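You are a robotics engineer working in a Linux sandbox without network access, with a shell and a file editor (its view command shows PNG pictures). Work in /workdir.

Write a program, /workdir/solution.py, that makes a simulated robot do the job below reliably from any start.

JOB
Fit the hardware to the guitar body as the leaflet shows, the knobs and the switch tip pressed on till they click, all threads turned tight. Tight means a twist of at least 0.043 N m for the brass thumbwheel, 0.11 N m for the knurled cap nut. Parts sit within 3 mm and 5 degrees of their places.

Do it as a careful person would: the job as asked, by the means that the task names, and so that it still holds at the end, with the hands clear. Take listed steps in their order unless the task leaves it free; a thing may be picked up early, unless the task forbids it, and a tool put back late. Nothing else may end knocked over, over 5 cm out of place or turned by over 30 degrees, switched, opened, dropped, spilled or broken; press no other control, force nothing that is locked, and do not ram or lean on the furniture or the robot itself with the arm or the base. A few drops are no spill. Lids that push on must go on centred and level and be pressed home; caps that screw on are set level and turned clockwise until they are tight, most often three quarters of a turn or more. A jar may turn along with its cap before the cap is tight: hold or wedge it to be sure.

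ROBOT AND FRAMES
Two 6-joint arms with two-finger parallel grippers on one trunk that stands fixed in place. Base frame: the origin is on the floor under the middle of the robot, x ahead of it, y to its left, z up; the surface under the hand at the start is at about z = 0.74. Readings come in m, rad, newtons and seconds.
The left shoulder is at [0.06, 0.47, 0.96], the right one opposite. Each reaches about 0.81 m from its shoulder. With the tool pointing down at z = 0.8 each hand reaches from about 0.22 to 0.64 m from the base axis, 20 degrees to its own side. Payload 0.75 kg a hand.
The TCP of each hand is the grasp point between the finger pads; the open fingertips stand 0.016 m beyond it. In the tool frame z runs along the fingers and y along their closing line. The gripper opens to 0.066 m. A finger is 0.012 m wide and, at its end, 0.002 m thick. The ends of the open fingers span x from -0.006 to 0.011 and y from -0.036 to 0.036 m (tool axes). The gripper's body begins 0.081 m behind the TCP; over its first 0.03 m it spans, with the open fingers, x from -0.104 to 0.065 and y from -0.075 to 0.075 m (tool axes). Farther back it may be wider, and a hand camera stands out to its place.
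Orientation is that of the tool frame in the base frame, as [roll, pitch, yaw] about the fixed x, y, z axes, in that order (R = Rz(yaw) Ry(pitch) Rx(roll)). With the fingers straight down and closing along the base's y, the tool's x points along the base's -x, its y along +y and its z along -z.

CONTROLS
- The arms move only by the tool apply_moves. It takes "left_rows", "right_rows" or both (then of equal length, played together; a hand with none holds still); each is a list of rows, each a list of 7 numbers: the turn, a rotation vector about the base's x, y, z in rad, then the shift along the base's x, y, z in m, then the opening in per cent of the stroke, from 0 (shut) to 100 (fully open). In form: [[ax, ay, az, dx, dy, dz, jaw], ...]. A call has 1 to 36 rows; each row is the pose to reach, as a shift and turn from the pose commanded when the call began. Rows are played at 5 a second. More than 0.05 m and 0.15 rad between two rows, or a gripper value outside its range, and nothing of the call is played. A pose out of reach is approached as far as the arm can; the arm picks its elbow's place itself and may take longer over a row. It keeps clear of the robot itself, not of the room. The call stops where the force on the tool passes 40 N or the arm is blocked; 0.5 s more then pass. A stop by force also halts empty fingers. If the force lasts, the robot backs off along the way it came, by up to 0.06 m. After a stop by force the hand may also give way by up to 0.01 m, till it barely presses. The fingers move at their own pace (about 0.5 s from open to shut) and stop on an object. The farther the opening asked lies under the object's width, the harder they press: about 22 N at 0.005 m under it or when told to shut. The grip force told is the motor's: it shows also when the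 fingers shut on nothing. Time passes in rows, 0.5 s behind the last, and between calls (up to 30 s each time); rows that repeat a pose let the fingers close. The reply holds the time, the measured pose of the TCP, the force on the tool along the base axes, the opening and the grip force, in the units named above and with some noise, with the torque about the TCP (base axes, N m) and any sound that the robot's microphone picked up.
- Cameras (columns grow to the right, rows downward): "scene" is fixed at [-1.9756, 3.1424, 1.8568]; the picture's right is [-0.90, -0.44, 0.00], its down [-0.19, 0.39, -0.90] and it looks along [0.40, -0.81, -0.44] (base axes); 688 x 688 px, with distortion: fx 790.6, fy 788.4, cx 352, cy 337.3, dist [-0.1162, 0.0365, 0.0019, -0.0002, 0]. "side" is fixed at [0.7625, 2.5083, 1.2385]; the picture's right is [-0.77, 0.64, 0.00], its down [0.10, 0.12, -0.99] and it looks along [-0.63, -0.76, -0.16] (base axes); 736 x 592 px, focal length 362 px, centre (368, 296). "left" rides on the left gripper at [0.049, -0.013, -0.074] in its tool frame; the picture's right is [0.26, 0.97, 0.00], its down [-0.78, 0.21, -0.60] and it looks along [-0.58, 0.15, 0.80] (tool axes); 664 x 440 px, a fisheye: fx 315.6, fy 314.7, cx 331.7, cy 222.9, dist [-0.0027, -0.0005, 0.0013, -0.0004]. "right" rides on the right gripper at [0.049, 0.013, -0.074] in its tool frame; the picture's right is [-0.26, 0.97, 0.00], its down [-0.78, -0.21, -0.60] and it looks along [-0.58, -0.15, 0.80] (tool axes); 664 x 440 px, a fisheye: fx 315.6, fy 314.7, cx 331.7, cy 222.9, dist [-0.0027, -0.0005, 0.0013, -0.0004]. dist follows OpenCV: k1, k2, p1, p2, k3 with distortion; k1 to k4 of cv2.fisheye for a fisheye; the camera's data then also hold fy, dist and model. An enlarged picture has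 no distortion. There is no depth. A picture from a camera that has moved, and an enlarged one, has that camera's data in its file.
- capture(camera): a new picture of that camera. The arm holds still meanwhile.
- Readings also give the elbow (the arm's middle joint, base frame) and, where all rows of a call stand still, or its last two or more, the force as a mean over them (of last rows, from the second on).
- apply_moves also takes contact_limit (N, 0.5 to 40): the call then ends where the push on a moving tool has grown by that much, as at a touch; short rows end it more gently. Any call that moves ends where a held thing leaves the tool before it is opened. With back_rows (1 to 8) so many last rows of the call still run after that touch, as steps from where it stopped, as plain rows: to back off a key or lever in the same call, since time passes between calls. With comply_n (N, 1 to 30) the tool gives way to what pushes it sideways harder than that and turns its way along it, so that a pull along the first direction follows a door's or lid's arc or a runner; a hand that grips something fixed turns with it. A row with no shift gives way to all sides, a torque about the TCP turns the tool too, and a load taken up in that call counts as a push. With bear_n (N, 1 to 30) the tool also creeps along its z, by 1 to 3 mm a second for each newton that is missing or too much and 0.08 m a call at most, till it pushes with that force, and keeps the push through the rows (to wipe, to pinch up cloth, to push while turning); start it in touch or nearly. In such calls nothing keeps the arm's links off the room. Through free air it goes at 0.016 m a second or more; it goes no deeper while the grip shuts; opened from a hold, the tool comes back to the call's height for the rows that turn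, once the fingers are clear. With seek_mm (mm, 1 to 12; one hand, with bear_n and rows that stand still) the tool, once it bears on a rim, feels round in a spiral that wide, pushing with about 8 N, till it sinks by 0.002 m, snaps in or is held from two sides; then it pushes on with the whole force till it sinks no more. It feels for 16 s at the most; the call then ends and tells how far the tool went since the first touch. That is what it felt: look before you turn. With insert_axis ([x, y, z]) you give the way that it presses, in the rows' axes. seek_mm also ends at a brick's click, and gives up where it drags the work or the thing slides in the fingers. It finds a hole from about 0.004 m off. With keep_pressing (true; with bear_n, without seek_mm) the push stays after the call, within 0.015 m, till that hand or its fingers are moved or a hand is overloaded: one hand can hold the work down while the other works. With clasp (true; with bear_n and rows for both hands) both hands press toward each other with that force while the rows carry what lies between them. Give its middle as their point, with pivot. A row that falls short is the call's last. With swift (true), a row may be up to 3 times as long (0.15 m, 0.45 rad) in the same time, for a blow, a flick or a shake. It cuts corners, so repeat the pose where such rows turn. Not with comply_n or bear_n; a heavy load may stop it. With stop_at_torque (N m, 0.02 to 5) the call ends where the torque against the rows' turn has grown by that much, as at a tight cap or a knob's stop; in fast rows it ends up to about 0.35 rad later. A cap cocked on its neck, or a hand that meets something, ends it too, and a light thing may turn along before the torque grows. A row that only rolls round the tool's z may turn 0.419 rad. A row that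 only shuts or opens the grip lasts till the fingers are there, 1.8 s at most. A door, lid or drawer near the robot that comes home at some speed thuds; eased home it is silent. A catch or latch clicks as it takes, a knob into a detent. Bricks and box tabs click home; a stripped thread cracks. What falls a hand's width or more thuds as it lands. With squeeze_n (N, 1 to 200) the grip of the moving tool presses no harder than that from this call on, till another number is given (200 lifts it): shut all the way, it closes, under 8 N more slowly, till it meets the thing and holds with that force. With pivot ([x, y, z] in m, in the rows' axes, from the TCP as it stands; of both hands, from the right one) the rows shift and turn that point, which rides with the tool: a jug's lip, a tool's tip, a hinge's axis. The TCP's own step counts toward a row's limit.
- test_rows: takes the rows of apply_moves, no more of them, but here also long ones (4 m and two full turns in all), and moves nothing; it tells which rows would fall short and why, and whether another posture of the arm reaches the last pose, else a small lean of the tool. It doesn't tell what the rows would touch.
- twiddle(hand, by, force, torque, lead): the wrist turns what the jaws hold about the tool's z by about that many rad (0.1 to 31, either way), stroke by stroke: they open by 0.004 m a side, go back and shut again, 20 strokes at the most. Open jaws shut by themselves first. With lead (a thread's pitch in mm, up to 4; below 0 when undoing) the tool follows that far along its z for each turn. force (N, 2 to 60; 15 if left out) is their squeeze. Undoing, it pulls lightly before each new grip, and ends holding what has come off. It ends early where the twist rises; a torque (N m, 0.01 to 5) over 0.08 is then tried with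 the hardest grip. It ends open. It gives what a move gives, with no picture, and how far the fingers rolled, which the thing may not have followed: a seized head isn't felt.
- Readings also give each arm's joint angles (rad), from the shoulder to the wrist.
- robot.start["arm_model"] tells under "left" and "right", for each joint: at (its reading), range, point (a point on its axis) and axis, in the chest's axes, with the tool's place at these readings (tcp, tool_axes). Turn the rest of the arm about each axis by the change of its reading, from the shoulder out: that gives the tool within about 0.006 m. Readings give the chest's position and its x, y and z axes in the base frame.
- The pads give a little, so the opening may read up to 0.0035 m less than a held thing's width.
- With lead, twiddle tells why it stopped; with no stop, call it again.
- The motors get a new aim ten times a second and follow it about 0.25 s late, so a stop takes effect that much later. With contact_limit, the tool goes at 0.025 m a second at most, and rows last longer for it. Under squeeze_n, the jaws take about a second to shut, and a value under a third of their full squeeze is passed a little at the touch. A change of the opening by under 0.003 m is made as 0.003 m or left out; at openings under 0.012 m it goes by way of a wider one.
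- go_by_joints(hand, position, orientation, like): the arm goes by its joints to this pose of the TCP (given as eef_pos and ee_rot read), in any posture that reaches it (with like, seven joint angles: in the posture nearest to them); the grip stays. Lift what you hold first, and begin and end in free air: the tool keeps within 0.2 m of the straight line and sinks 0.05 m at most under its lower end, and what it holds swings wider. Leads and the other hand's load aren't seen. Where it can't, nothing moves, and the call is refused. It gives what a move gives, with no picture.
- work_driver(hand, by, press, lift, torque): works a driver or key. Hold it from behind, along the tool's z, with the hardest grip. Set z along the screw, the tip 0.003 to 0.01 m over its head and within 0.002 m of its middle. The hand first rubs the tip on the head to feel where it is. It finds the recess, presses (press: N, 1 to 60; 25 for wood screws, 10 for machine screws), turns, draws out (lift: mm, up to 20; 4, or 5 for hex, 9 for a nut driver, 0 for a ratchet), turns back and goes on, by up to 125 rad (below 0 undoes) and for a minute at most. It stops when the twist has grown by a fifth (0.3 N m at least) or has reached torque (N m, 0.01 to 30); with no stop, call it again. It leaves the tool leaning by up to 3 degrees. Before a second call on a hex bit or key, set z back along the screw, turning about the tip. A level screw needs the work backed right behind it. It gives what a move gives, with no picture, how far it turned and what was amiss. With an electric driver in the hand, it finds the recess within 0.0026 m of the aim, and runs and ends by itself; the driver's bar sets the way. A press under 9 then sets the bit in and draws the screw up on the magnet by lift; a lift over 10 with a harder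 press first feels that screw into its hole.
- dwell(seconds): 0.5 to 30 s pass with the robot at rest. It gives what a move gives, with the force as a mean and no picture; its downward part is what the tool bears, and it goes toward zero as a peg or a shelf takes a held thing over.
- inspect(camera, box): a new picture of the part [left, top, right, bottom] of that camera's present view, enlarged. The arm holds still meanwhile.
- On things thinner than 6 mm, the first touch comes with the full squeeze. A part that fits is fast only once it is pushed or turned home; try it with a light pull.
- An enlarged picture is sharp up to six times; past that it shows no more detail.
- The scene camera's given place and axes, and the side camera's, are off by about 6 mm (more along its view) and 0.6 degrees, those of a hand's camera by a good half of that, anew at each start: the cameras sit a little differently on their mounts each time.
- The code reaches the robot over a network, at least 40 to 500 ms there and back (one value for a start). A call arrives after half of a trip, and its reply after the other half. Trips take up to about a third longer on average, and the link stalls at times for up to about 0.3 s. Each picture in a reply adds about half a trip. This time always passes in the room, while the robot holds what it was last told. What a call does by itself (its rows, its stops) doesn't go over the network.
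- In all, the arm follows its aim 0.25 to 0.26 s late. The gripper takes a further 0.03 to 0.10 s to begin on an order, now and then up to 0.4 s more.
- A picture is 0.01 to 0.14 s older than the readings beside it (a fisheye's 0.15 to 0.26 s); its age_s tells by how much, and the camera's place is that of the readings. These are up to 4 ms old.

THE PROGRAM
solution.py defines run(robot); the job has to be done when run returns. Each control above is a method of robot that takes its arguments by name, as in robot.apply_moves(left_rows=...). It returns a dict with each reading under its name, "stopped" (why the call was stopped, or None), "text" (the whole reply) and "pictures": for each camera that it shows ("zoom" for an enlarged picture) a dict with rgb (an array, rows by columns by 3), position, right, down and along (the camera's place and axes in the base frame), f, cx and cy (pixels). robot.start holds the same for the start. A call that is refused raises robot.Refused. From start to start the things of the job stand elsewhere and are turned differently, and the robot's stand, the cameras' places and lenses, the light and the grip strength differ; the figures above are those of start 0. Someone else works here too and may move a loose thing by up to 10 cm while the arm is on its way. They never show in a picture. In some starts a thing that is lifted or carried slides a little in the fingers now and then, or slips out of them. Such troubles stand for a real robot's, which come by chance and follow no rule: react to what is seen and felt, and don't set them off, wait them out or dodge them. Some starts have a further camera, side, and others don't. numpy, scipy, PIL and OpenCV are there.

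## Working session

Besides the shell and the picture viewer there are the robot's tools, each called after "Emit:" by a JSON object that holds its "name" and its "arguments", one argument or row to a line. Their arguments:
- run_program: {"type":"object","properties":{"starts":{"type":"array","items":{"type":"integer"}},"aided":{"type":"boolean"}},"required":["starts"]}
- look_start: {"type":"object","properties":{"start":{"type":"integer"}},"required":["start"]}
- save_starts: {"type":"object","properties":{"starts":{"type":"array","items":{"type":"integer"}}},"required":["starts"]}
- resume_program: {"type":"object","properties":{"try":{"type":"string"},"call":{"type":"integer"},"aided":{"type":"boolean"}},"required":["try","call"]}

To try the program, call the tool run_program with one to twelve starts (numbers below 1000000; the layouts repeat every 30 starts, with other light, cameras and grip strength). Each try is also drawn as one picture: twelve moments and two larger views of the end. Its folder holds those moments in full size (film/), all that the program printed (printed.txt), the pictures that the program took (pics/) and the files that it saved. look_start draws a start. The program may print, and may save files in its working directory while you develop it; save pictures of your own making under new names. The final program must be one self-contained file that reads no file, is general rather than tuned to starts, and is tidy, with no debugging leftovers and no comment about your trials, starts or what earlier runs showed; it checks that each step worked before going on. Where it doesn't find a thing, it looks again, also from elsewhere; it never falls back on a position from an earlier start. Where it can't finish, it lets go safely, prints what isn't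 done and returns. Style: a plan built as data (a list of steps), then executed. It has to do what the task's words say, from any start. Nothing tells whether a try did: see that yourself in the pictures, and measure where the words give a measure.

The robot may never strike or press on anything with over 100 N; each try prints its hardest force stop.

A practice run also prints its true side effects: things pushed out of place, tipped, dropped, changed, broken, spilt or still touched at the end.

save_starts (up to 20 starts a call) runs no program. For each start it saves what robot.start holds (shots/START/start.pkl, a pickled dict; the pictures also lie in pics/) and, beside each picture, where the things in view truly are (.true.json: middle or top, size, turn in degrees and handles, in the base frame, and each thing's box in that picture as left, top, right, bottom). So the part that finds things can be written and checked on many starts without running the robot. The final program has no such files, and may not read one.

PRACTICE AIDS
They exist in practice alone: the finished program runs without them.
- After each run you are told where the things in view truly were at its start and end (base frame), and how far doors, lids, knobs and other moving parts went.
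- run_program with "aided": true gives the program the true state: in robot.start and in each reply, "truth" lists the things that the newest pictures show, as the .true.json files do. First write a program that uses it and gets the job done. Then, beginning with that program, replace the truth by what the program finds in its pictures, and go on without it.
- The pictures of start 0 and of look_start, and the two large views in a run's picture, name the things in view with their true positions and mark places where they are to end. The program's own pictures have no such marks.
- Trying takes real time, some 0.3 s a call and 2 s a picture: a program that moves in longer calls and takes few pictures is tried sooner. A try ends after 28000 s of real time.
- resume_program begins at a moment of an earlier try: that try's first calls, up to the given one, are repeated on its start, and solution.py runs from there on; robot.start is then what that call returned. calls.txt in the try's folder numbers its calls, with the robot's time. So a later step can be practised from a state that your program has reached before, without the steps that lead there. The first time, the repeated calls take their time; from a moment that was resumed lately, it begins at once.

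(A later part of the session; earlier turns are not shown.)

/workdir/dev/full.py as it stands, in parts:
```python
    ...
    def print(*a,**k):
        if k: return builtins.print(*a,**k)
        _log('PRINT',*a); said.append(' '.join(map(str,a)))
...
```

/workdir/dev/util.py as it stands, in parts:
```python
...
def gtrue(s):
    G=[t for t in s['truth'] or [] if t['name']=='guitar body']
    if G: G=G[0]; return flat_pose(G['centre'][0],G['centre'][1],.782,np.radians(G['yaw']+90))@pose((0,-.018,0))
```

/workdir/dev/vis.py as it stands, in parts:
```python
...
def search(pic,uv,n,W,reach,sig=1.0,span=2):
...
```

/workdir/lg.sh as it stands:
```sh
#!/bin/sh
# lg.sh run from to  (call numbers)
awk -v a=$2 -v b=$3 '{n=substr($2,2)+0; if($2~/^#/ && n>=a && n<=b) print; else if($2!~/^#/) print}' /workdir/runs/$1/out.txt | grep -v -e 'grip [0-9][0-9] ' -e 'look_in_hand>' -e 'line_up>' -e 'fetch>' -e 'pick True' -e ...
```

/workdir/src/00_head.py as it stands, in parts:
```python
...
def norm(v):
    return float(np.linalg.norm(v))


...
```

Emit:
{"name": "run_program", "arguments": {
  "starts": [2,7,21,3,6,10,12,13,17,20,24,9],
  "aided": true
}}

```text
start 2: the program ran to its end; ended at 1114 s after 695 calls; force stops 0; side effects: none; picture: runs/020_start2/film.png
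truly, at the start (base frame, m): cream pickup middle [0.556, 0.294, 0.753], turned 72.0 degrees; black pickup middle [0.411, 0.407, 0.753], turned 43.0 degrees; bridge middle [0.609, 0.378, 0.747], turned -112.0 degrees; stop tailpiece middle [0.704, 0.432, 0.747], turned -28.0 degrees; brass thumbwheel middle [0.462, -0.292, 0.759], turned 96.0 degrees; brass thumbwheel middle [0.467, -0.337, 0.759], turned 96.0 degrees; knurled cap nut middle [0.439, -0.408, 0.749], turned -86.0 degrees; knurled cap nut middle [0.683, -0.329, 0.747], turned 115.0 degrees; control knob middle [0.461, -0.506, 0.748], turned -10.0 degrees; control knob middle [0.617, -0.252, 0.748], turned 91.0 degrees; switch tip middle [0.634, -0.431, 0.748], turned 148.0 degrees; peg board middle [0.497, -0.333, 0.75], turned -84.0 degrees; guitar body middle [0.568, -0.014, 0.773], turned -90.0 degrees
truly, at the end (base frame, m): cream pickup middle [0.433, 0.043, 0.781], turned 55.0 degrees; black pickup middle [0.386, -0.026, 0.781], turned -125.0 degrees; bridge middle [0.358, -0.065, 0.797], turned -125.0 degrees; stop tailpiece middle [0.332, -0.103, 0.794], turned -125.0 degrees; brass thumbwheel middle [0.389, -0.087, 0.787], turned 121.0 degrees; brass thumbwheel middle [0.328, -0.044, 0.787], turned -179.0 degrees; knurled cap nut middle [0.298, -0.08, 0.805], turned 45.0 degrees; knurled cap nut middle [0.366, -0.127, 0.805], turned -40.0 degrees; control knob middle [0.241, -0.067, 0.794], turned 56.0 degrees; control knob middle [0.267, -0.007, 0.794], turned 88.0 degrees; switch tip middle [0.319, 0.032, 0.804], turned -157.0 degrees; peg board middle [0.496, -0.333, 0.75], turned -83.0 degrees; pole piece middle [0.225, 0.673, 0.758], turned 90.0 degrees; pole piece middle [0.225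, 0.701, 0.758], turned 90.0 degrees; wound coil middle [0.31, 0.705, 0.747], turned -86.0 degrees; pickup cover middle [0.4, 0.7, 0.752], turned -93.0 degrees
tailpiece onto the studs: the tailpiece is not home | left 0 | cpu 107 rss 241

start 7: the program ran to its end; ended at 1049 s after 677 calls; force stops 0; side effects: none; picture: runs/020_start7/film.png
truly, at the start (base frame, m): cream pickup middle [0.416, 0.196, 0.753], turned -3.0 degrees; black pickup middle [0.551, 0.209, 0.753], turned -163.0 degrees; bridge middle [0.415, 0.336, 0.747], turned -168.0 degrees; stop tailpiece middle [0.629, 0.237, 0.747], turned -18.0 degrees; brass thumbwheel middle [0.6, -0.403, 0.759], turned 102.0 degrees; brass thumbwheel middle [0.61, -0.447, 0.759], turned 102.0 degrees; knurled cap nut middle [0.5, -0.295, 0.747], turned -111.0 degrees; knurled cap nut middle [0.622, -0.327, 0.747], turned -88.0 degrees; control knob middle [0.375, -0.315, 0.748], turned 155.0 degrees; control knob middle [0.412, -0.256, 0.748], turned 67.0 degrees; switch tip middle [0.543, -0.439, 0.745], turned -45.0 degrees
truly, at the end (base frame, m): cream pickup middle [0.446, 0.017, 0.781], turned 46.0 degrees; black pickup middle [0.388, -0.043, 0.781], turned -134.0 degrees; bridge middle [0.354, -0.078, 0.797], turned 47.0 degrees; stop tailpiece middle [0.323, -0.111, 0.794], turned 46.0 degrees; brass thumbwheel middle [0.328, -0.052, 0.787], turned 163.0 degrees; brass thumbwheel middle [0.382, -0.103, 0.787], turned 107.0 degrees; knurled cap nut middle [0.293, -0.083, 0.805], turned 68.0 degrees; knurled cap nut middle [0.353, -0.139, 0.805], turned 89.0 degrees; control knob middle [0.274, -0.006, 0.794], turned -174.0 degrees; control knob middle [0.238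, -0.061, 0.794], turned 98.0 degrees; switch tip middle [0.331, 0.025, 0.804], turned 12.0 degrees; pole piece middle [0.275, 0.623, 0.758], turned 90.0 degrees; pole piece middle [0.275, 0.651, 0.758], turned 90.0 degrees; drilled block middle [0.275, 0.665, 0.747], turned -90.0 degrees; wound coil middle [0.36, 0.655, 0.747], turned -86.0 degrees; pole piece middle [0.275, 0.707, 0.758], turned 90.0 degrees
 | left 0 | cpu 107 rss 235

start 21: the program ran to its end; ended at 1808 s after 984 calls; force stops 0; side effects: none; picture: runs/020_start21/film.png
truly, at the start (base frame, m): cream pickup middle [0.583, 0.178, 0.753], turned -91.0 degrees; black pickup middle [0.385, 0.19, 0.753], turned 173.0 degrees; bridge middle [0.615, 0.278, 0.747], turned 92.0 degrees; stop tailpiece middle [0.594, 0.363, 0.747], turned 38.0 degrees; brass thumbwheel middle [0.492, -0.368, 0.759], turned 90.0 degrees; brass thumbwheel middle [0.492, -0.413, 0.759], turned 90.0 degrees; knurled cap nut middle [0.48, -0.498, 0.749], turned -84.0 degrees; knurled cap nut middle [0.539, -0.367, 0.76], turned 128.0 degrees; control knob middle [0.361, -0.178, 0.748], turned 98.0 degrees; control knob middle [0.638, -0.305, 0.748], turned 41.0 degrees; switch tip middle [0.615, -0.358, 0.748], turned 160.0 degrees; peg board middle [0.522, -0.413, 0.75], turned -90.0 degrees; guitar body middle [0.618, -0.064, 0.773], turned -90.0 degrees
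truly, at the end (base frame, m): cream pickup middle [0.45, 0.018, 0.781], turned -135.0 degrees; black pickup middle [0.39, -0.042, 0.781], turned -135.0 degrees; bridge middle [0.356, -0.077, 0.797], turned 45.0 degrees; stop tailpiece middle [0.324, -0.108, 0.794], turned 45.0 degrees; brass thumbwheel middle [0.383, -0.102, 0.787], turned 64.0 degrees; brass thumbwheel middle [0.33, -0.05, 0.787], turned -177.0 degrees; knurled cap nut middle [0.295, -0.08, 0.805], turned 28.0 degrees; knurled cap nut middle [0.353, -0.138, 0.805], turned -108.0 degrees; control knob middle [0.277, -0.003, 0.794], turned 121.0 degrees; control knob middle [0.24, -0.057, 0.794], turned 40.0 degrees; switch tip middle [0.335, 0.027, 0.804], turned -166.0 degrees; pole piece middle [0.275, 0.623, 0.758], turned 90.0 degrees; pole piece middle [0.275, 0.651, 0.758], turned 90.0 degrees; peg board middle [0.521, -0.412, 0.75], turned -89.0 degrees; drilled block middle [0.275, 0.665, 0.747], turned -90.0 degrees; wound coil middle [0.36, 0.655, 0.747], turned -86.0 degrees
switch tip onto the lever: the switch tip won't go into its place; switch tip onto the lever: the switch tip won't go into its place; switch tip onto the lever: the switch tip won't go into its place | left 0 | cpu 156 rss 240

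start 3: the program ran to its end; ended at 971 s after 590 calls; force stops 0; side effects: none; picture: runs/020_start3/film.png
truly, at the start (base frame, m): cream pickup middle [0.317, 0.316, 0.753], turned 6.0 degrees; black pickup middle [0.48, 0.377, 0.753], turned -27.0 degrees; bridge middle [0.715, 0.301, 0.747], turned 69.0 degrees; stop tailpiece middle [0.596, 0.29, 0.747], turned 64.0 degrees; brass thumbwheel middle [0.457, -0.285, 0.759], turned 92.0 degrees; brass thumbwheel middle [0.459, -0.33, 0.759], turned 92.0 degrees; knurled cap nut middle [0.569, -0.453, 0.747], turned -107.0 degrees; knurled cap nut middle [0.378, -0.395, 0.747], turned -8.0 degrees; control knob middle [0.337, -0.273, 0.748], turned 95.0 degrees; control knob middle [0.751, -0.282, 0.748], turned -81.0 degrees; switch tip middle [0.572, -0.318, 0.748], turned -158.0 degrees; guitar body middle [0.568, -0.014, 0.773], turned -90.0 degrees; peg board middle [0.489, -0.328, 0.75], turned -88.0 degrees
truly, at the end (base frame, m): cream pickup middle [0.439, 0.048, 0.781], turned 56.0 degrees; black pickup middle [0.391, -0.022, 0.781], turned 55.0 degrees; bridge middle [0.365, -0.062, 0.797], turned 56.0 degrees; stop tailpiece middle [0.339, -0.1, 0.794], turned 56.0 degrees; brass thumbwheel middle [0.395, -0.082, 0.787], turned 103.0 degrees; brass thumbwheel middle [0.334, -0.041, 0.787], turned 79.0 degrees; knurled cap nut middle [0.373, -0.123, 0.805], turned 80.0 degrees; knurled cap nut middle [0.305, -0.076, 0.805], turned 177.0 degrees; control knob middle [0.273, -0.004, 0.794], turned 130.0 degrees; control knob middle [0.247, -0.063, 0.794], turned -123.0 degrees; switch tip middle [0.325, 0.036, 0.805], turned -119.0 degrees; peg board middle [0.488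, -0.329, 0.75], turned -88.0 degrees; pole piece middle [0.225, 0.673, 0.758], turned 90.0 degrees; pole piece middle [0.225, 0.701, 0.758], turned 90.0 degrees; wound coil middle [0.31, 0.705, 0.747], turned -86.0 degrees; drilled block middle [0.225, 0.715, 0.747], turned -90.0 degrees
 | left 0 | cpu 78 rss 240

start 6: the program ran to its end; ended at 1090 s after 635 calls; force stops 0; side effects: none; picture: runs/020_start6/film.png
truly, at the start (base frame, m): cream pickup middle [0.485, 0.281, 0.753], turned -18.0 degrees; black pickup middle [0.653, 0.301, 0.753], turned -157.0 degrees; bridge middle [0.603, 0.402, 0.747], turned 120.0 degrees; stop tailpiece middle [0.404, 0.41, 0.747], turned -93.0 degrees; brass thumbwheel middle [0.448, -0.288, 0.759], turned 101.0 degrees; brass thumbwheel middle [0.457, -0.332, 0.759], turned 101.0 degrees; knurled cap nut middle [0.633, -0.406, 0.747], turned -20.0 degrees; knurled cap nut middle [0.605, -0.297, 0.747], turned 167.0 degrees; control knob middle [0.639, -0.348, 0.748], turned -32.0 degrees; control knob middle [0.381, -0.302, 0.748], turned -154.0 degrees; switch tip middle [0.692, -0.259, 0.748], turned 103.0 degrees; peg board middle [0.487, -0.326, 0.75], turned -79.0 degrees; guitar body middle [0.568, -0.014, 0.773], turned -90.0 degrees
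truly, at the end (base frame, m): cream pickup middle [0.444, 0.044, 0.781], turned 58.0 degrees; black pickup middle [0.399, -0.027, 0.781], turned -122.0 degrees; bridge middle [0.374, -0.069, 0.797], turned 58.0 degrees; stop tailpiece middle [0.349, -0.108, 0.794], turned 58.0 degrees; brass thumbwheel middle [0.405, -0.088, 0.787], turned 119.0 degrees; brass thumbwheel middle [0.342, -0.049, 0.787], turned 146.0 degrees; knurled cap nut middle [0.384, -0.129, 0.805], turned 168.0 degrees; knurled cap nut middle [0.314, -0.086, 0.805], turned -24.0 degrees; control knob middle [0.256, -0.075, 0.794], turned 25.0 degrees; control knob middle [0.28, -0.015, 0.794], turned -113.0 degrees; switch tip middle [0.33, 0.027, 0.805], turned -40.0 degrees; peg board middle [0.486, -0.326, 0.75], turned -78.0 degrees; pole piece middle [0.225, 0.673, 0.758], turned 90.0 degrees; pole piece middle [0.225, 0.701, 0.758], turned 90.0 degrees; wound coil middle [0.31, 0.705, 0.747], turned -86.0 degrees; pickup cover middle [0.4, 0.7, 0.752], turned -93.0 degrees
switch tip onto the lever: the switch tip is not home | left 0 | cpu 93 rss 236

start 10: the program ran to its end; ended at 1226 s after 816 calls; force stops 0; side effects: none; picture: runs/020_start10/film.png
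truly, at the start (base frame, m): cream pickup middle [0.353, 0.121, 0.753], turned 176.0 degrees; black pickup middle [0.477, 0.247, 0.753], turned -63.0 degrees; bridge middle [0.516, 0.383, 0.747], turned -74.0 degrees; stop tailpiece middle [0.607, 0.316, 0.747], turned 177.0 degrees; brass thumbwheel middle [0.509, -0.28, 0.759], turned 86.0 degrees; brass thumbwheel middle [0.505, -0.325, 0.759], turned 86.0 degrees; knurled cap nut middle [0.538, -0.417, 0.749], turned -91.0 degrees; knurled cap nut middle [0.654, -0.342, 0.747], turned -142.0 degrees; control knob middle [0.694, -0.39, 0.748], turned -127.0 degrees; control knob middle [0.296, -0.421, 0.748], turned 179.0 degrees; switch tip middle [0.623, -0.387, 0.745], turned -158.0 degrees; guitar body middle [0.568, -0.014, 0.773], turned -90.0 degrees; peg board middle [0.535, -0.327, 0.75], turned -94.0 degrees
truly, at the end (base frame, m): cream pickup middle [0.434, 0.045, 0.781], turned -123.0 degrees; black pickup middle [0.389, -0.026, 0.781], turned -123.0 degrees; bridge middle [0.362, -0.066, 0.797], turned -124.0 degrees; stop tailpiece middle [0.337, -0.104, 0.794], turned -124.0 degrees; brass thumbwheel middle [0.393, -0.086, 0.787], turned 101.0 degrees; brass thumbwheel middle [0.331, -0.045, 0.787], turned 90.0 degrees; knurled cap nut middle [0.303, -0.081, 0.805], turned 147.0 degrees; knurled cap nut middle [0.371, -0.127, 0.805], turned 177.0 degrees; control knob middle [0.245, -0.069, 0.794], turned -99.0 degrees; control knob middle [0.27, -0.009, 0.794], turned -138.0 degrees; switch tip middle [0.321, 0.031, 0.804], turned -43.0 degrees; pole piece middle [0.225, 0.673, 0.758], turned 90.0 degrees; peg board middle [0.534, -0.327, 0.75], turned -94.0 degrees; pole piece middle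 [0.225, 0.701, 0.758], turned 90.0 degrees; wound coil middle [0.31, 0.705, 0.747], turned -86.0 degrees; drilled block middle [0.225, 0.715, 0.747], turned -90.0 degrees
tailpiece onto the studs: the tailpiece is not home; cream pickup into the neck cavity: the cream pickup slipped out of the fingers; switch tip onto the lever: the switch tip slipped out of the fingers | left 0 | cpu 137 rss 241

start 12: the program ran to its end; ended at 1018 s after 664 calls; force stops 0; side effects: none; picture: runs/020_start12/film.png
truly, at the start (base frame, m): cream pickup middle [0.387, 0.299, 0.753], turned 71.0 degrees; black pickup middle [0.524, 0.461, 0.753], turned -126.0 degrees; bridge middle [0.533, 0.351, 0.747], turned 49.0 degrees; stop tailpiece middle [0.622, 0.23, 0.747], turned -85.0 degrees; brass thumbwheel middle [0.508, -0.278, 0.759], turned 84.0 degrees; brass thumbwheel middle [0.503, -0.322, 0.759], turned 84.0 degrees; knurled cap nut middle [0.39, -0.235, 0.747], turned -16.0 degrees; knurled cap nut middle [0.402, -0.401, 0.747], turned 179.0 degrees; control knob middle [0.303, -0.339, 0.748], turned 77.0 degrees; control knob middle [0.766, -0.379, 0.748], turned -100.0 degrees; guitar body middle [0.568, -0.014, 0.773], turned -90.0 degrees; peg board middle [0.533, -0.326, 0.75], turned -96.0 degrees
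truly, at the end (base frame, m): cream pickup middle [0.436, 0.039, 0.781], turned 57.0 degrees; black pickup middle [0.389, -0.031, 0.781], turned 57.0 degrees; bridge middle [0.362, -0.071, 0.797], turned 56.0 degrees; stop tailpiece middle [0.337, -0.11, 0.794], turned -124.0 degrees; brass thumbwheel middle [0.393, -0.092, 0.787], turned 39.0 degrees; brass thumbwheel middle [0.332, -0.051, 0.787], turned 127.0 degrees; knurled cap nut middle [0.371, -0.132, 0.805], turned 145.0 degrees; knurled cap nut middle [0.303, -0.087, 0.805], turned 1.0 degrees; control knob middle [0.27, -0.015, 0.794], turned 106.0 degrees; control knob middle [0.245, -0.075, 0.794], turned -52.0 degrees; switch tip middle [0.321, 0.026, 0.805], turned 99.0 degrees; peg board middle [0.531, -0.326, 0.75], turned -95.0 degrees; pole piece middle [0.225, 0.673, 0.758], turned 90.0 degrees; pole piece middle [0.225, 0.701, 0.758], turned 90.0 degrees; wound coil middle [0.31, 0.705, 0.747], turned -86.0 degrees; pickup cover middle [0.4, 0.7, 0.752], turned -93.0 degrees
cream pickup into the neck cavity: the cream pickup is not home | left 0 | cpu 95 rss 240

start 13: the program ran to its end; ended at 1369 s after 734 calls; force stops 0; side effects: none; picture: runs/020_start13/film.png
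truly, at the start (base frame, m): cream pickup middle [0.551, 0.268, 0.753], turned 105.0 degrees; black pickup middle [0.438, 0.323, 0.753], turned 93.0 degrees; bridge middle [0.697, 0.28, 0.747], turned -6.0 degrees; stop tailpiece middle [0.573, 0.418, 0.747], turned -165.0 degrees; brass thumbwheel middle [0.495, -0.303, 0.759], turned 95.0 degrees; brass thumbwheel middle [0.499, -0.347, 0.759], turned 95.0 degrees; knurled cap nut middle [0.399, -0.329, 0.747], turned 173.0 degrees; knurled cap nut middle [0.362, -0.187, 0.747], turned 110.0 degrees; control knob middle [0.665, -0.336, 0.748], turned 150.0 degrees; control knob middle [0.673, -0.408, 0.748], turned -16.0 degrees; switch tip middle [0.425, -0.268, 0.748], turned -125.0 degrees; peg board middle [0.528, -0.345, 0.75], turned -85.0 degrees; guitar body middle [0.568, -0.014, 0.773], turned -90.0 degrees
truly, at the end (base frame, m): cream pickup middle [0.551, 0.268, 0.753], turned 105.0 degrees; black pickup middle [0.438, 0.323, 0.753], turned 93.0 degrees; bridge middle [0.44, 0.439, 0.747], turned 85.0 degrees; stop tailpiece middle [0.573, 0.418, 0.747], turned -165.0 degrees; brass thumbwheel middle [0.398, -0.086, 0.787], turned 129.0 degrees; brass thumbwheel middle [0.337, -0.045, 0.787], turned 86.0 degrees; knurled cap nut middle [0.399, -0.329, 0.747], turned 173.0 degrees; knurled cap nut middle [0.424, -0.406, 0.747], turned 74.0 degrees; control knob middle [0.665, -0.336, 0.748], turned 150.0 degrees; control knob middle [0.673, -0.408, 0.748], turned -16.0 degrees; switch tip middle [0.425, -0.268, 0.748], turned -125.0 degrees; peg board middle [0.527, -0.345, 0.75], turned -85.0 degrees; wound coil middle [0.31, 0.705, 0.747], turned -86.0 degrees; pickup cover middle [0.4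, 0.7, 0.752], turned -93.0 degrees; drilled block middle [0.225, 0.715, 0.747], turned -90.0 degrees
bridge onto the posts: the bridge slipped out of the fingers; bridge onto the posts: the bridge is not home; bridge onto the posts: the bridge can't be picked up; bridge onto the posts: the bridge can't be picked up | left 9 | cpu 202 rss 241

start 17: the program ran to its end; ended at 1379 s after 785 calls; force stops 0; side effects: none; picture: runs/020_start17/film.png
truly, at the start (base frame, m): cream pickup middle [0.326, 0.136, 0.753], turned -112.0 degrees; black pickup middle [0.373, 0.27, 0.753], turned -113.0 degrees; bridge middle [0.677, 0.268, 0.747], turned 35.0 degrees; stop tailpiece middle [0.528, 0.265, 0.747], turned -98.0 degrees; brass thumbwheel middle [0.371, -0.307, 0.759], turned 111.0 degrees; brass thumbwheel middle [0.387, -0.349, 0.759], turned 111.0 degrees; knurled cap nut middle [0.419, -0.355, 0.757], turned -118.0 degrees; knurled cap nut middle [0.611, -0.426, 0.747], turned -59.0 degrees; control knob middle [0.655, -0.418, 0.748], turned 74.0 degrees; control knob middle [0.579, -0.265, 0.748], turned 57.0 degrees; switch tip middle [0.655, -0.252, 0.748], turned -138.0 degrees; peg board middle [0.415, -0.339, 0.75], turned -69.0 degrees; guitar body middle [0.568, -0.014, 0.773], turned -90.0 degrees
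truly, at the end (base frame, m): cream pickup middle [0.43, 0.041, 0.781], turned -126.0 degrees; black pickup middle [0.381, -0.027, 0.781], turned 55.0 degrees; bridge middle [0.352, -0.065, 0.797], turned 54.0 degrees; stop tailpiece middle [0.326, -0.103, 0.794], turned -126.0 degrees; brass thumbwheel middle [0.382, -0.087, 0.787], turned 82.0 degrees; brass thumbwheel middle [0.322, -0.044, 0.787], turned 88.0 degrees; knurled cap nut middle [0.292, -0.079, 0.805], turned 81.0 degrees; knurled cap nut middle [0.359, -0.127, 0.805], turned 134.0 degrees; control knob middle [0.235, -0.065, 0.794], turned 152.0 degrees; control knob middle [0.262, -0.006, 0.794], turned 114.0 degrees; switch tip middle [0.315, 0.033, 0.804], turned -66.0 degrees; peg board middle [0.414, -0.339, 0.75], turned -69.0 degrees; wound coil middle [0.31, 0.705, 0.747], turned -86.0 degrees; pickup cover middle [0.4, 0.7, 0.752], turned -93.0 degrees; drilled block middle [0.225, 0.715, 0.747], turned -90.0 degrees
tailpiece onto the studs: the tailpiece is not home; cap nut onto the near stud: the cap nut sits badly in the fingers | left 0 | cpu 154 rss 240

start 20: the program ran to its end; ended at 1152 s after 701 calls; force stops 0; side effects: none; picture: runs/020_start20/film.png
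truly, at the start (base frame, m): cream pickup middle [0.592, 0.429, 0.753], turned -121.0 degrees; black pickup middle [0.683, 0.222, 0.753], turned -70.0 degrees; bridge middle [0.715, 0.31, 0.747], turned -132.0 degrees; stop tailpiece middle [0.491, 0.245, 0.747], turned 166.0 degrees; brass thumbwheel middle [0.483, -0.369, 0.759], turned 104.0 degrees; knurled cap nut middle [0.486, -0.33, 0.747], turned -179.0 degrees; knurled cap nut middle [0.443, -0.37, 0.747], turned -112.0 degrees; control knob middle [0.77, -0.384, 0.748], turned -93.0 degrees; control knob middle [0.281, -0.197, 0.748], turned 104.0 degrees; switch tip middle [0.566, -0.312, 0.748], turned 119.0 degrees; wound coil middle [0.36, 0.655, 0.747], turned -86.0 degrees; pole piece middle [0.275, 0.651, 0.758], turned 90.0 degrees; pole piece middle [0.275, 0.707, 0.758], turned 90.0 degrees; pickup cover middle [0.45, 0.65, 0.752], turned -93.0 degrees; pole piece middle [0.275, 0.623, 0.758], turned 90.0 degrees; drilled block middle [0.275, 0.665, 0.747], turned -90.0 degrees
truly, at the end (base frame, m): cream pickup middle [0.492, -0.136, 0.784], turned -85.0 degrees; black pickup middle [0.5, -0.219, 0.786], turned -85.0 degrees; bridge middle [0.505, -0.267, 0.804], turned -85.0 degrees; stop tailpiece middle [0.509, -0.313, 0.802], turned -85.0 degrees; brass thumbwheel middle [0.467, -0.271, 0.793], turned -161.0 degrees; control knob middle [0.743, -0.378, 0.751], turned 3.0 degrees; control knob middle [0.397, -0.281, 0.8], turned -165.0 degrees; pole piece middle [0.275, 0.623, 0.758], turned 90.0 degrees; pole piece middle [0.275, 0.651, 0.758], turned 90.0 degrees; drilled block middle [0.275, 0.665, 0.747], turned -90.0 degrees; wound coil middle [0.36, 0.655, 0.747], turned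 -86.0 degrees; guitar body middle [0.496, -0.202, 0.778], turned -85.0 degrees; peg board middle [0.552, -0.471, 0.75], turned -89.0 degrees; pole piece middle [0.275, 0.707, 0.758], turned 90.0 degrees; pickup cover middle [0.45, 0.65, 0.752], turned -93.0 degrees
knob onto the first shaft: the knob is not home; knob onto the first shaft: the right hand was stopped on its way; knob onto the first shaft: the knob slipped out of the fingers; knob onto the first shaft: the knob slipped out of the fingers | left 3 | cpu 135 rss 241

start 24: the program ran to its end; ended at 1189 s after 677 calls; force stops 0; side effects: none; picture: runs/020_start24/film.png
truly, at the start (base frame, m): cream pickup middle [0.507, 0.317, 0.753], turned 172.0 degrees; black pickup middle [0.597, 0.481, 0.753], turned -105.0 degrees; bridge middle [0.685, 0.263, 0.747], turned -82.0 degrees; stop tailpiece middle [0.357, 0.342, 0.747], turned 35.0 degrees; brass thumbwheel middle [0.369, -0.315, 0.759], turned 90.0 degrees; brass thumbwheel middle [0.369, -0.36, 0.759], turned 90.0 degrees; knurled cap nut middle [0.379, -0.1, 0.747], turned -131.0 degrees; knurled cap nut middle [0.561, -0.441, 0.747], turned -159.0 degrees; control knob middle [0.662, -0.338, 0.748], turned -67.0 degrees; control knob middle [0.535, -0.282, 0.748], turned 173.0 degrees; switch tip middle [0.444, -0.331, 0.755], turned -36.0 degrees; peg board middle [0.399, -0.36, 0.75], turned -90.0 degrees; guitar body middle [0.568, -0.014, 0.773], turned -90.0 degrees
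truly, at the end (base frame, m): cream pickup middle [0.432, 0.043, 0.781], turned -125.0 degrees; black pickup middle [0.385, -0.028, 0.781], turned -124.0 degrees; bridge middle [0.359, -0.067, 0.797], turned -125.0 degrees; stop tailpiece middle [0.332, -0.105, 0.794], turned 55.0 degrees; brass thumbwheel middle [0.389, -0.088, 0.787], turned 115.0 degrees; brass thumbwheel middle [0.328, -0.046, 0.787], turned 132.0 degrees; knurled cap nut middle [0.299, -0.082, 0.805], turned 23.0 degrees; knurled cap nut middle [0.366, -0.128, 0.805], turned 31.0 degrees; control knob middle [0.241, -0.069, 0.794], turned -15.0 degrees; control knob middle [0.267, -0.009, 0.794], turned -143.0 degrees; switch tip middle [0.318, 0.031, 0.805], turned -80.0 degrees; peg board middle [0.399, -0.361, 0.75], turned -90.0 degrees; pole piece middle [0.225, 0.673, 0.758], turned 90.0 degrees; pole piece middle [0.225, 0.701, 0.758], turned 90.0 degrees; wound coil middle [0.31, 0.705, 0.747], turned -86.0 degrees; pickup cover middle [0.4, 0.7, 0.752], turned -93.0 degrees
cap nut onto the far stud: the cap nut sits badly in the fingers | left 0 | cpu 95 rss 240

start 9: the program ran to its end; ended at 678 s after 487 calls; force stops 4, the hardest at 40 N; side effects: none; picture: runs/020_start9/film.png
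truly, at the start (base frame, m): cream pickup middle [0.559, 0.275, 0.753], turned -138.0 degrees; black pickup middle [0.552, 0.414, 0.753], turned -14.0 degrees; bridge middle [0.458, 0.269, 0.747], turned -73.0 degrees; stop tailpiece middle [0.676, 0.412, 0.747], turned -72.0 degrees; brass thumbwheel middle [0.44, -0.296, 0.759], turned 87.0 degrees; brass thumbwheel middle [0.438, -0.341, 0.759], turned 87.0 degrees; knurled cap nut middle [0.585, -0.327, 0.747], turned 133.0 degrees; knurled cap nut middle [0.635, -0.46, 0.747], turned 128.0 degrees; control knob middle [0.635, -0.412, 0.748], turned 151.0 degrees; control knob middle [0.595, -0.267, 0.748], turned 25.0 degrees; switch tip middle [0.376, -0.253, 0.748], turned -114.0 degrees; peg board middle [0.468, -0.343, 0.75], turned -93.0 degrees; guitar body middle [0.568, -0.014, 0.773], turned -90.0 degrees
truly, at the end (base frame, m): cream pickup middle [0.559, 0.275, 0.753], turned -138.0 degrees; black pickup middle [0.552, 0.414, 0.753], turned -14.0 degrees; bridge middle [0.458, 0.269, 0.747], turned -73.0 degrees; stop tailpiece middle [0.676, 0.412, 0.747], turned -72.0 degrees; brass thumbwheel middle [0.336, -0.048, 0.787], turned 108.0 degrees; brass thumbwheel middle [0.258, 0.048, 0.743], turned -91.0 degrees; knurled cap nut middle [0.585, -0.327, 0.747], turned 133.0 degrees; knurled cap nut middle [0.635, -0.46, 0.747], turned 128.0 degrees; control knob middle [0.635, -0.412, 0.748], turned 151.0 degrees; control knob middle [0.595, -0.267, 0.748], turned 25.0 degrees; peg board middle [0.467, -0.343, 0.75], turned -93.0 degrees; pole piece middle [0.225, 0.673, 0.758], turned 90.0 degrees; pole piece middle [0.225, 0.701, 0.758], turned 90.0 degrees; wound coil middle [0.31, 0.705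, 0.747], turned -86.0 degrees; pickup cover middle [0.4, 0.7, 0.752], turned -93.0 degrees; drilled block middle [0.225, 0.715, 0.747], turned -90.0 degrees
thumbwheel onto the near post: the thumbwheel slipped out of the fingers; thumbwheel onto the far post: no thumbwheel can be found; thumbwheel onto the far post: no thumbwheel can be found; thumbwheel onto the far post: no thumbwheel can be found; thumbwheel onto the far post: no thumbwheel can be f | left 10 | cpu 149 rss 240
```

```bash
cd /workdir; ./lg.sh 020_start20 0 9999 200 | grep -A150 'STEP 10' | grep -v -e 'move miss.*F \[ *-\?[0-9]\.[0-9]* *-\?[0-9]\.[0-9]* *-\?[0-9]\.[0-9]*\]$' | head -90
```

```text
#582 ==== STEP 10 knob onto the first shaft
#582 examine> knob [ 405.1 -425.8 748.9] tilt 0 head 0 m0.88 lean 0 twist 0 off 0
#587 examine knob [ 404.1 -427.4 748.4] tilt 0 head 0 m0.93 | err [ 4.1 -3.4 0.4] ttilt 0 tyaw 96.0
#587 pick> right knob lean 0 twist 0 off 0
#590 grip 0 -> F [ 0.6 0.7 -1.3]
#592 look_in_hand [ 2.7 -0.1 19. ] rot [0.2 1.4 0. ] m0.85
#592 insert> 
#596 look_in_hand [ 2.9 0. 18.7] rot [0.3 2.5 0. ] m0.91
#597 glance_at_guitar [0.8 0.5 0.5] [-0.1 -0. 0.2] place [392.3 -41. ] 315.1 true [383.5 -37.9] -44 held in G [-108.9 -53. 40.3] tilt 0.9 yaw 104.7 true [-105.2 -50.2 41. ] ttilt 2 tyaw 204
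#599 move miss [0.4 0.5 1.7] z 816.9 F [ 1.9 3.1 -2. ]
#601 move miss [-1. -0.5 -5.1] z 814.7 F [ 0.1 0.4 11.5]
#601 depth_in 0.4
#602 rub [1. 1.5] off [1.1 0.8 4.9] F [-2.2 -6.4 5.9]
#602 depth_in 0.6
#603 rub [2. 2.5] off [1.1 1.7 5. ] F [-3.9 -6.3 6.6]
#603 depth_in 0.5
#604 rub [3. 3.] off [-0.6 0.6 4.9] F [-3.1 -6.1 5.9]
#604 depth_in 0.6
#607 look_in_hand [ 3.2 -0.2 19. ] rot [0.4 4.8 0. ] m0.86
#608 glance_at_guitar [0.5 0.5 0.2] [-0.1 0. 0.2] place [392.5 -40.8] 315.2 true [383.5 -37.9] -44 held in G [-107.7 -54. 37.3] tilt 2.8 yaw 104.5 true [-104.5 -50.9 39. ] ttilt 1 tyaw 204
#610 depth_in 0.6
#611 rub [1. 1.5] off [0.8 2. 5. ] F [-3. -6.7 7.3]
#611 depth_in 0.5
#612 rub [2. 2.5] off [1. 1.1 5. ] F [-3.5 -5.2 5.3]
#612 depth_in 0.5
#613 rub [3. 3.] off [1. 1.1 5. ] F [-2.7 -5.3 4.4]
#613 depth_in 0.5
#616 look_in_hand [ 3.4 -0.2 19.1] rot [0.6 6.5 0. ] m0.91
#617 glance_at_guitar [0.5 0.2 0.4] [-0.1 0. 0.1] place [392.6 -40.7] 315.2 true [383.5 -37.9] -44 held in G [-107.5 -53.3 39. ] tilt 1.8 yaw 104.8 true [-103.7 -50.2 40. ] ttilt 2 tyaw 204
#618 move miss [ 0.5 -0.6 -0.2] z 819.4 F [-0.3 1.2 2. ]
#620 depth_in 1.0
#621 rub [1. 1.5] off [-0. -0.2 4.6] F [-4.2 -7.4 5.7]
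#621 depth_in 1.0
#622 rub [2. 2.5] off [-1.4 -0.4 3.3] F [-4.2 -7.2 6.9]
#622 depth_in 2.2
#623 rub [3. 3.] off [-2. -0.4 -1.7] F [-4.4 -5.8 1.6]
#623 depth_in 7.2
#624 depth_in 9.5
#624 push_till_click> 
#625 move miss [ 1.7 -0.2 -7.2] z 804.4 F [-4.5 -4.8 13.9]
#626 move miss [ 1.7 -0.4 -14. ] z 804.2 F [ -8. -14.4 19.4]
#627 move miss [ 1.3 -0.7 -18.3] z 802.5 F [ -6.5 -14.6 24.2] T [-0.27, 0.1, 0.0] w 21.3 heard: snap
#628 grip 0 -> F [0.9 1.4 1.1]
#628 push_till_click True
#629 grip 0 -> F [0.3 2.9 0.8]
#633 glance_at_guitar [0.4 0.2 0. ] [-0.4 -0.1 0.1] place [393. -40.4] 315.2 true [383.5 -37.9] -44
#634 look_at_seat None | true off [2.1 1.1] foot 3 tilt 0
#634 PRINT knob onto the first shaft: the knob is not home
#634 recover> 
#638 study_guitar> 
#642 observe failed
#642 glance_at_guitar [-0.9 -0.7 0.6] [-0.2 0.3 -0. ] place [390.4 -40. ] 315.2 true [383.5 -37.9] -44
#645 observe failed
#645 glance_at_guitar [-0.7 -1.1 -0.4] [-0.4 0.3 -0. ] place [393.8 -38. ] 314.6 true [383.5 -37.9] -44
#645 examine> knob [279.7 -1.2 804.2] tilt 0 head 0 m1.00 None
#656 examine knob [277.2 -2.2 793.5] tilt 0 head 0 m0.95 | err [ 5.2 -1.2 -0.5] ttilt 0 tyaw 160.0
#656 restage> 
#656 pick> right knob lean 0 twist 60 off 0
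#663 grip 0 -> F [-0.7 -0.6 -1. ]
#664 move miss [ 3.3 10.1 33.7] z 810.0 F [ 3.4 4.6 -21.3]
#665 look_in_hand [ 1.7 0. 19.3] rot [-0.3 -2.9 0. ] m0.91
#665 put_down> 
#666 move miss [ 1.5 13.8 57.3] z 833.1 F [ 6.9 10.5 -24. ]
#667 PRINT knob onto the first shaft: the right hand was stopped on its way
#667 recover> 
#668 move miss [ 9.7 -3.4 63.8] z 833.2 F [ -1.9 1.1 -10. ] T [-0.24, -0.18, 0.05] w 18.5 stopped in row 3 (right hand): the arm was blocked
#668 put_down> 
#669 move miss [ 4.7 7.5 49. ] z 855.1 F [-2.8 -1.3 -9.6] T [-0.12, -0.2, 0.01] w 17.8 stopped in row 3 (right hand): the arm was blocked
#670 PRINT knob onto the first shaft: the knob slipped out of the fingers
#670 recover> 
#671 grip 0 -> F [-1.8 -0.5 0.2]
#674 study_guitar> 
#677 observe failed
#677 observe failed
#677 glance_at_guitar NONE
#677 search_guitar> 
#683 observe failed
#683 observe failed
#683 glance_at_guitar NONE
#683 search_guitar> 
#686 examine> knob [ 774. -390. 748.2] tilt 0 head 0 m0.84 None
#689 examine knob [ 771. -392.1 748.3] tilt 1 head 0 m0.95 | err [ 1. -8.1 0.3] ttilt 0 tyaw -93.0
#689 restage> 
#689 pick> right knob lean 50 twist 30 off 0
#696 grip 0 -> F [ 0.8 -0.5 1. ]
#697 move miss [ 1.1 -0.5 4.1] z 795.9 F [ 6.4 0. -3. ]
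#698 look_in_hand [ 8.3 0.2 21.5] rot [ 0.1 48.9 0. ] m1.00
#698 put_down> 
#699 PRINT knob onto the first shaft: the knob slipped out of the fingers
#701 PRINT NOT done: knob onto the first shaft
```

```bash
cd /workdir; sed -i 's/pose((0,-.018,0))/pose((.003,-.018,0))/' dev/full.py dev/util.py; for s in 2 6 10 12 13 17 20 21; do echo "== $s"; grep -n -B14 'is not home' runs/020_start$s/out.txt | grep -e depth_in -e rub -e look_at_seat -e 'held in G' -e PRINT | cut -c1-170 | sed 's/  */ /g; s/ T \[.*//'; done; cat > t37.py <<'EOF'
import re,glob,numpy as np,collections
np.set_printoptions(precision=1,suppress=True)
D=collections.defaultdict(list)
for f in sorted(glob.glob('runs/0[12][09]_*/out.txt')):
    step=None
    for l in open(f):
        m=re.search(r'STEP (\d+)',l)
        if m: step=int(m[1])
        m=re.search(r'held in G \[(.*?)\].* true \[(.*?)\] ttilt',l)
        if m: D[step,f[5:8]].append((np.array(m[1].split(),float)-np.array(m[2].split(),float)+(3,0,0),f[14:-8]))
for k in sorted(D):
    e=np.array([d[0] for d in D[k]]); print(k,len(e),np.median(e,0),e.std(0),[(d[1],d[0]) for d in D[k] if np.linalg.norm((d[0]-np.median(e,0))[:2])>1.9][:6])
EOF
python3 t37.py
```

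```text
== 2
245- 492.6 #299 depth_in 5.8
247- 494.4 #300 depth_in 19.2
251- 498.9 #306 look_at_seat None | true off [3.9 0. ] foot 5 tilt 0
252: 498.9 #306 PRINT tailpiece onto the studs: the tailpiece is not home
== 6
536- 962.0 #552 depth_in 3.1
538- 963.4 #553 depth_in 3.1
547- 972.8 #562 look_at_seat None | true off [2. 0.3] foot 14 tilt 0
548: 972.8 #562 PRINT switch tip onto the lever: the switch tip is not home
== 10
234- 438.6 #282 depth_in 1.1
235- 442.6 #283 rub [1. 1.5] off [-0.8 -0.1 0.3] F [ 0.3 -3.4 -1.6]
236- 442.6 #283 depth_in 5.2
238- 444.6 #284 depth_in 19.0
242- 449.1 #290 look_at_seat None | true off [2.3 0.2] foot 5 tilt 0
243: 449.1 #290 PRINT tailpiece onto the studs: the tailpiece is not home
== 12
388- 739.7 #437 glance_at_guitar [-0.3 -0.5 -0.4] [ 0.1 -0. -0.1] place [391.9 -25.9] 326.8 true [387.2 -30.1] -33 held in G [-0.7 84.1 30.4] tilt 0.4 yaw 180.0 tru
391- 743.1 #439 depth_in 6.7
393- 744.2 #440 depth_in 12.9
397- 748.7 #446 look_at_seat off [ 0. 0.1 -3.8] tilt 0.5 m1.36 | true off [3.3 0.5] foot -14 tilt 0
398: 748.7 #446 PRINT cream pickup into the neck cavity: the cream pickup is not home
== 13
239- 596.6 #313 depth_in 5.3
241- 598.4 #314 depth_in 7.1
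242- 601.1 #315 rub [1.] off [ 1.6 -2.8 7.1] F [ 3.7 -8.5 1.3]
246- 607.3 #321 look_at_seat None | true off [ 8.3 -28.5] foot -3 tilt 129
247: 607.3 #321 PRINT bridge onto the posts: the bridge is not home
== 17
266- 666.2 #367 depth_in 5.8
268- 668.2 #368 depth_in 18.9
272- 673.3 #374 look_at_seat None | true off [ 3.7 -0.3] foot 5 tilt 0
273: 673.3 #374 PRINT tailpiece onto the studs: the tailpiece is not home
== 20
545-1034.2 #623 rub [3. 3.] off [-2. -0.4 -1.7] F [-4.4 -5.8 1.6]
546-1034.2 #623 depth_in 7.2
548-1035.4 #624 depth_in 9.5
558-1045.7 #634 look_at_seat None | true off [2.1 1.1] foot 3 tilt 0
559:1045.7 #634 PRINT knob onto the first shaft: the knob is not home
== 21
(2, '019') 9 [ 0.6 -0.4  0.8] [0.4 0.6 0.7] []
(2, '020') 12 [ 0.2 -0.6  0.7] [0.5 0.4 0.3] []
(3, '019') 9 [ 0.6 -0.8  0.9] [0.4 0.4 0.3] []
(3, '020') 11 [ 0.5 -1.2  0.8] [0.6 0.6 0.5] []
(4, '019') 11 [ 0.2 -0.6 -1.4] [1.6 0.3 0.3] [('3', array([-3.6, -0.4, -1.8])), ('3', array([-3.1, -0.8, -1.8]))]
(4, '020') 11 [ 0.  -1.1 -1.6] [0.5 0.7 0.5] [('7', array([ 0.5,  0.8, -1.2]))]
(5, '019') 9 [-0.1 -0.7 -1.6] [0.8 0.4 0.3] []
(5, '020') 13 [-0.5 -0.5 -1.6] [0.8 0.5 0.5] [('3', array([ 1.5, -1.3, -1.6]))]
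(6, '019') 8 [ 0.2 -0.2  0. ] [0.5 0.3 0.3] []
(6, '020') 10 [ 0.  -0.3 -0.2] [1.  0.7 0.7] []
(7, '019') 8 [ 0.3 -0.6  0.1] [0.7 0.8 0.5] [('26', array([1.8, 1. , 1. ]))]
(7, '020') 10 [1.1 0.2 0.3] [0.6 0.3 0.5] []
(8, '019') 9 [ 0.7 -0.6  0.5] [0.6 0.5 0.5] []
(8, '020') 11 [ 0.4 -0.6  0. ] [0.6 0.2 0.5] []
(9, '019') 7 [ 1.1 -1.3  0.1] [0.2 0.4 0.3] []
(9, '020') 10 [ 0.7 -1.  -0.3] [0.6 0.7 0.6] []
(10, '019') 7 [ 0.8  0.  -0.1] [0.9 0.6 1.1] []
(10, '020') 14 [ 0.6 -0.9 -0.9] [0.9 1.3 0.5] [('20', array([-0.7, -2.8, -0.7])), ('20', array([-0.2, -3.1, -1.7])), ('20', array([-0.8, -3.1, -1. ]))]
(11, '019') 2 [-0.7  0.  -0.1] [0.4 0.8 0.1] []
(11, '020') 9 [ 0.3  0.4 -0.7] [0.9 0.5 0.3] []
(12, '019') 2 [ 0.8  0.8 -1.8] [0.1 0.1 0.3] []
(12, '020') 26 [ 1.  -0.6  0.4] [0.4 0.6 1. ] []
```

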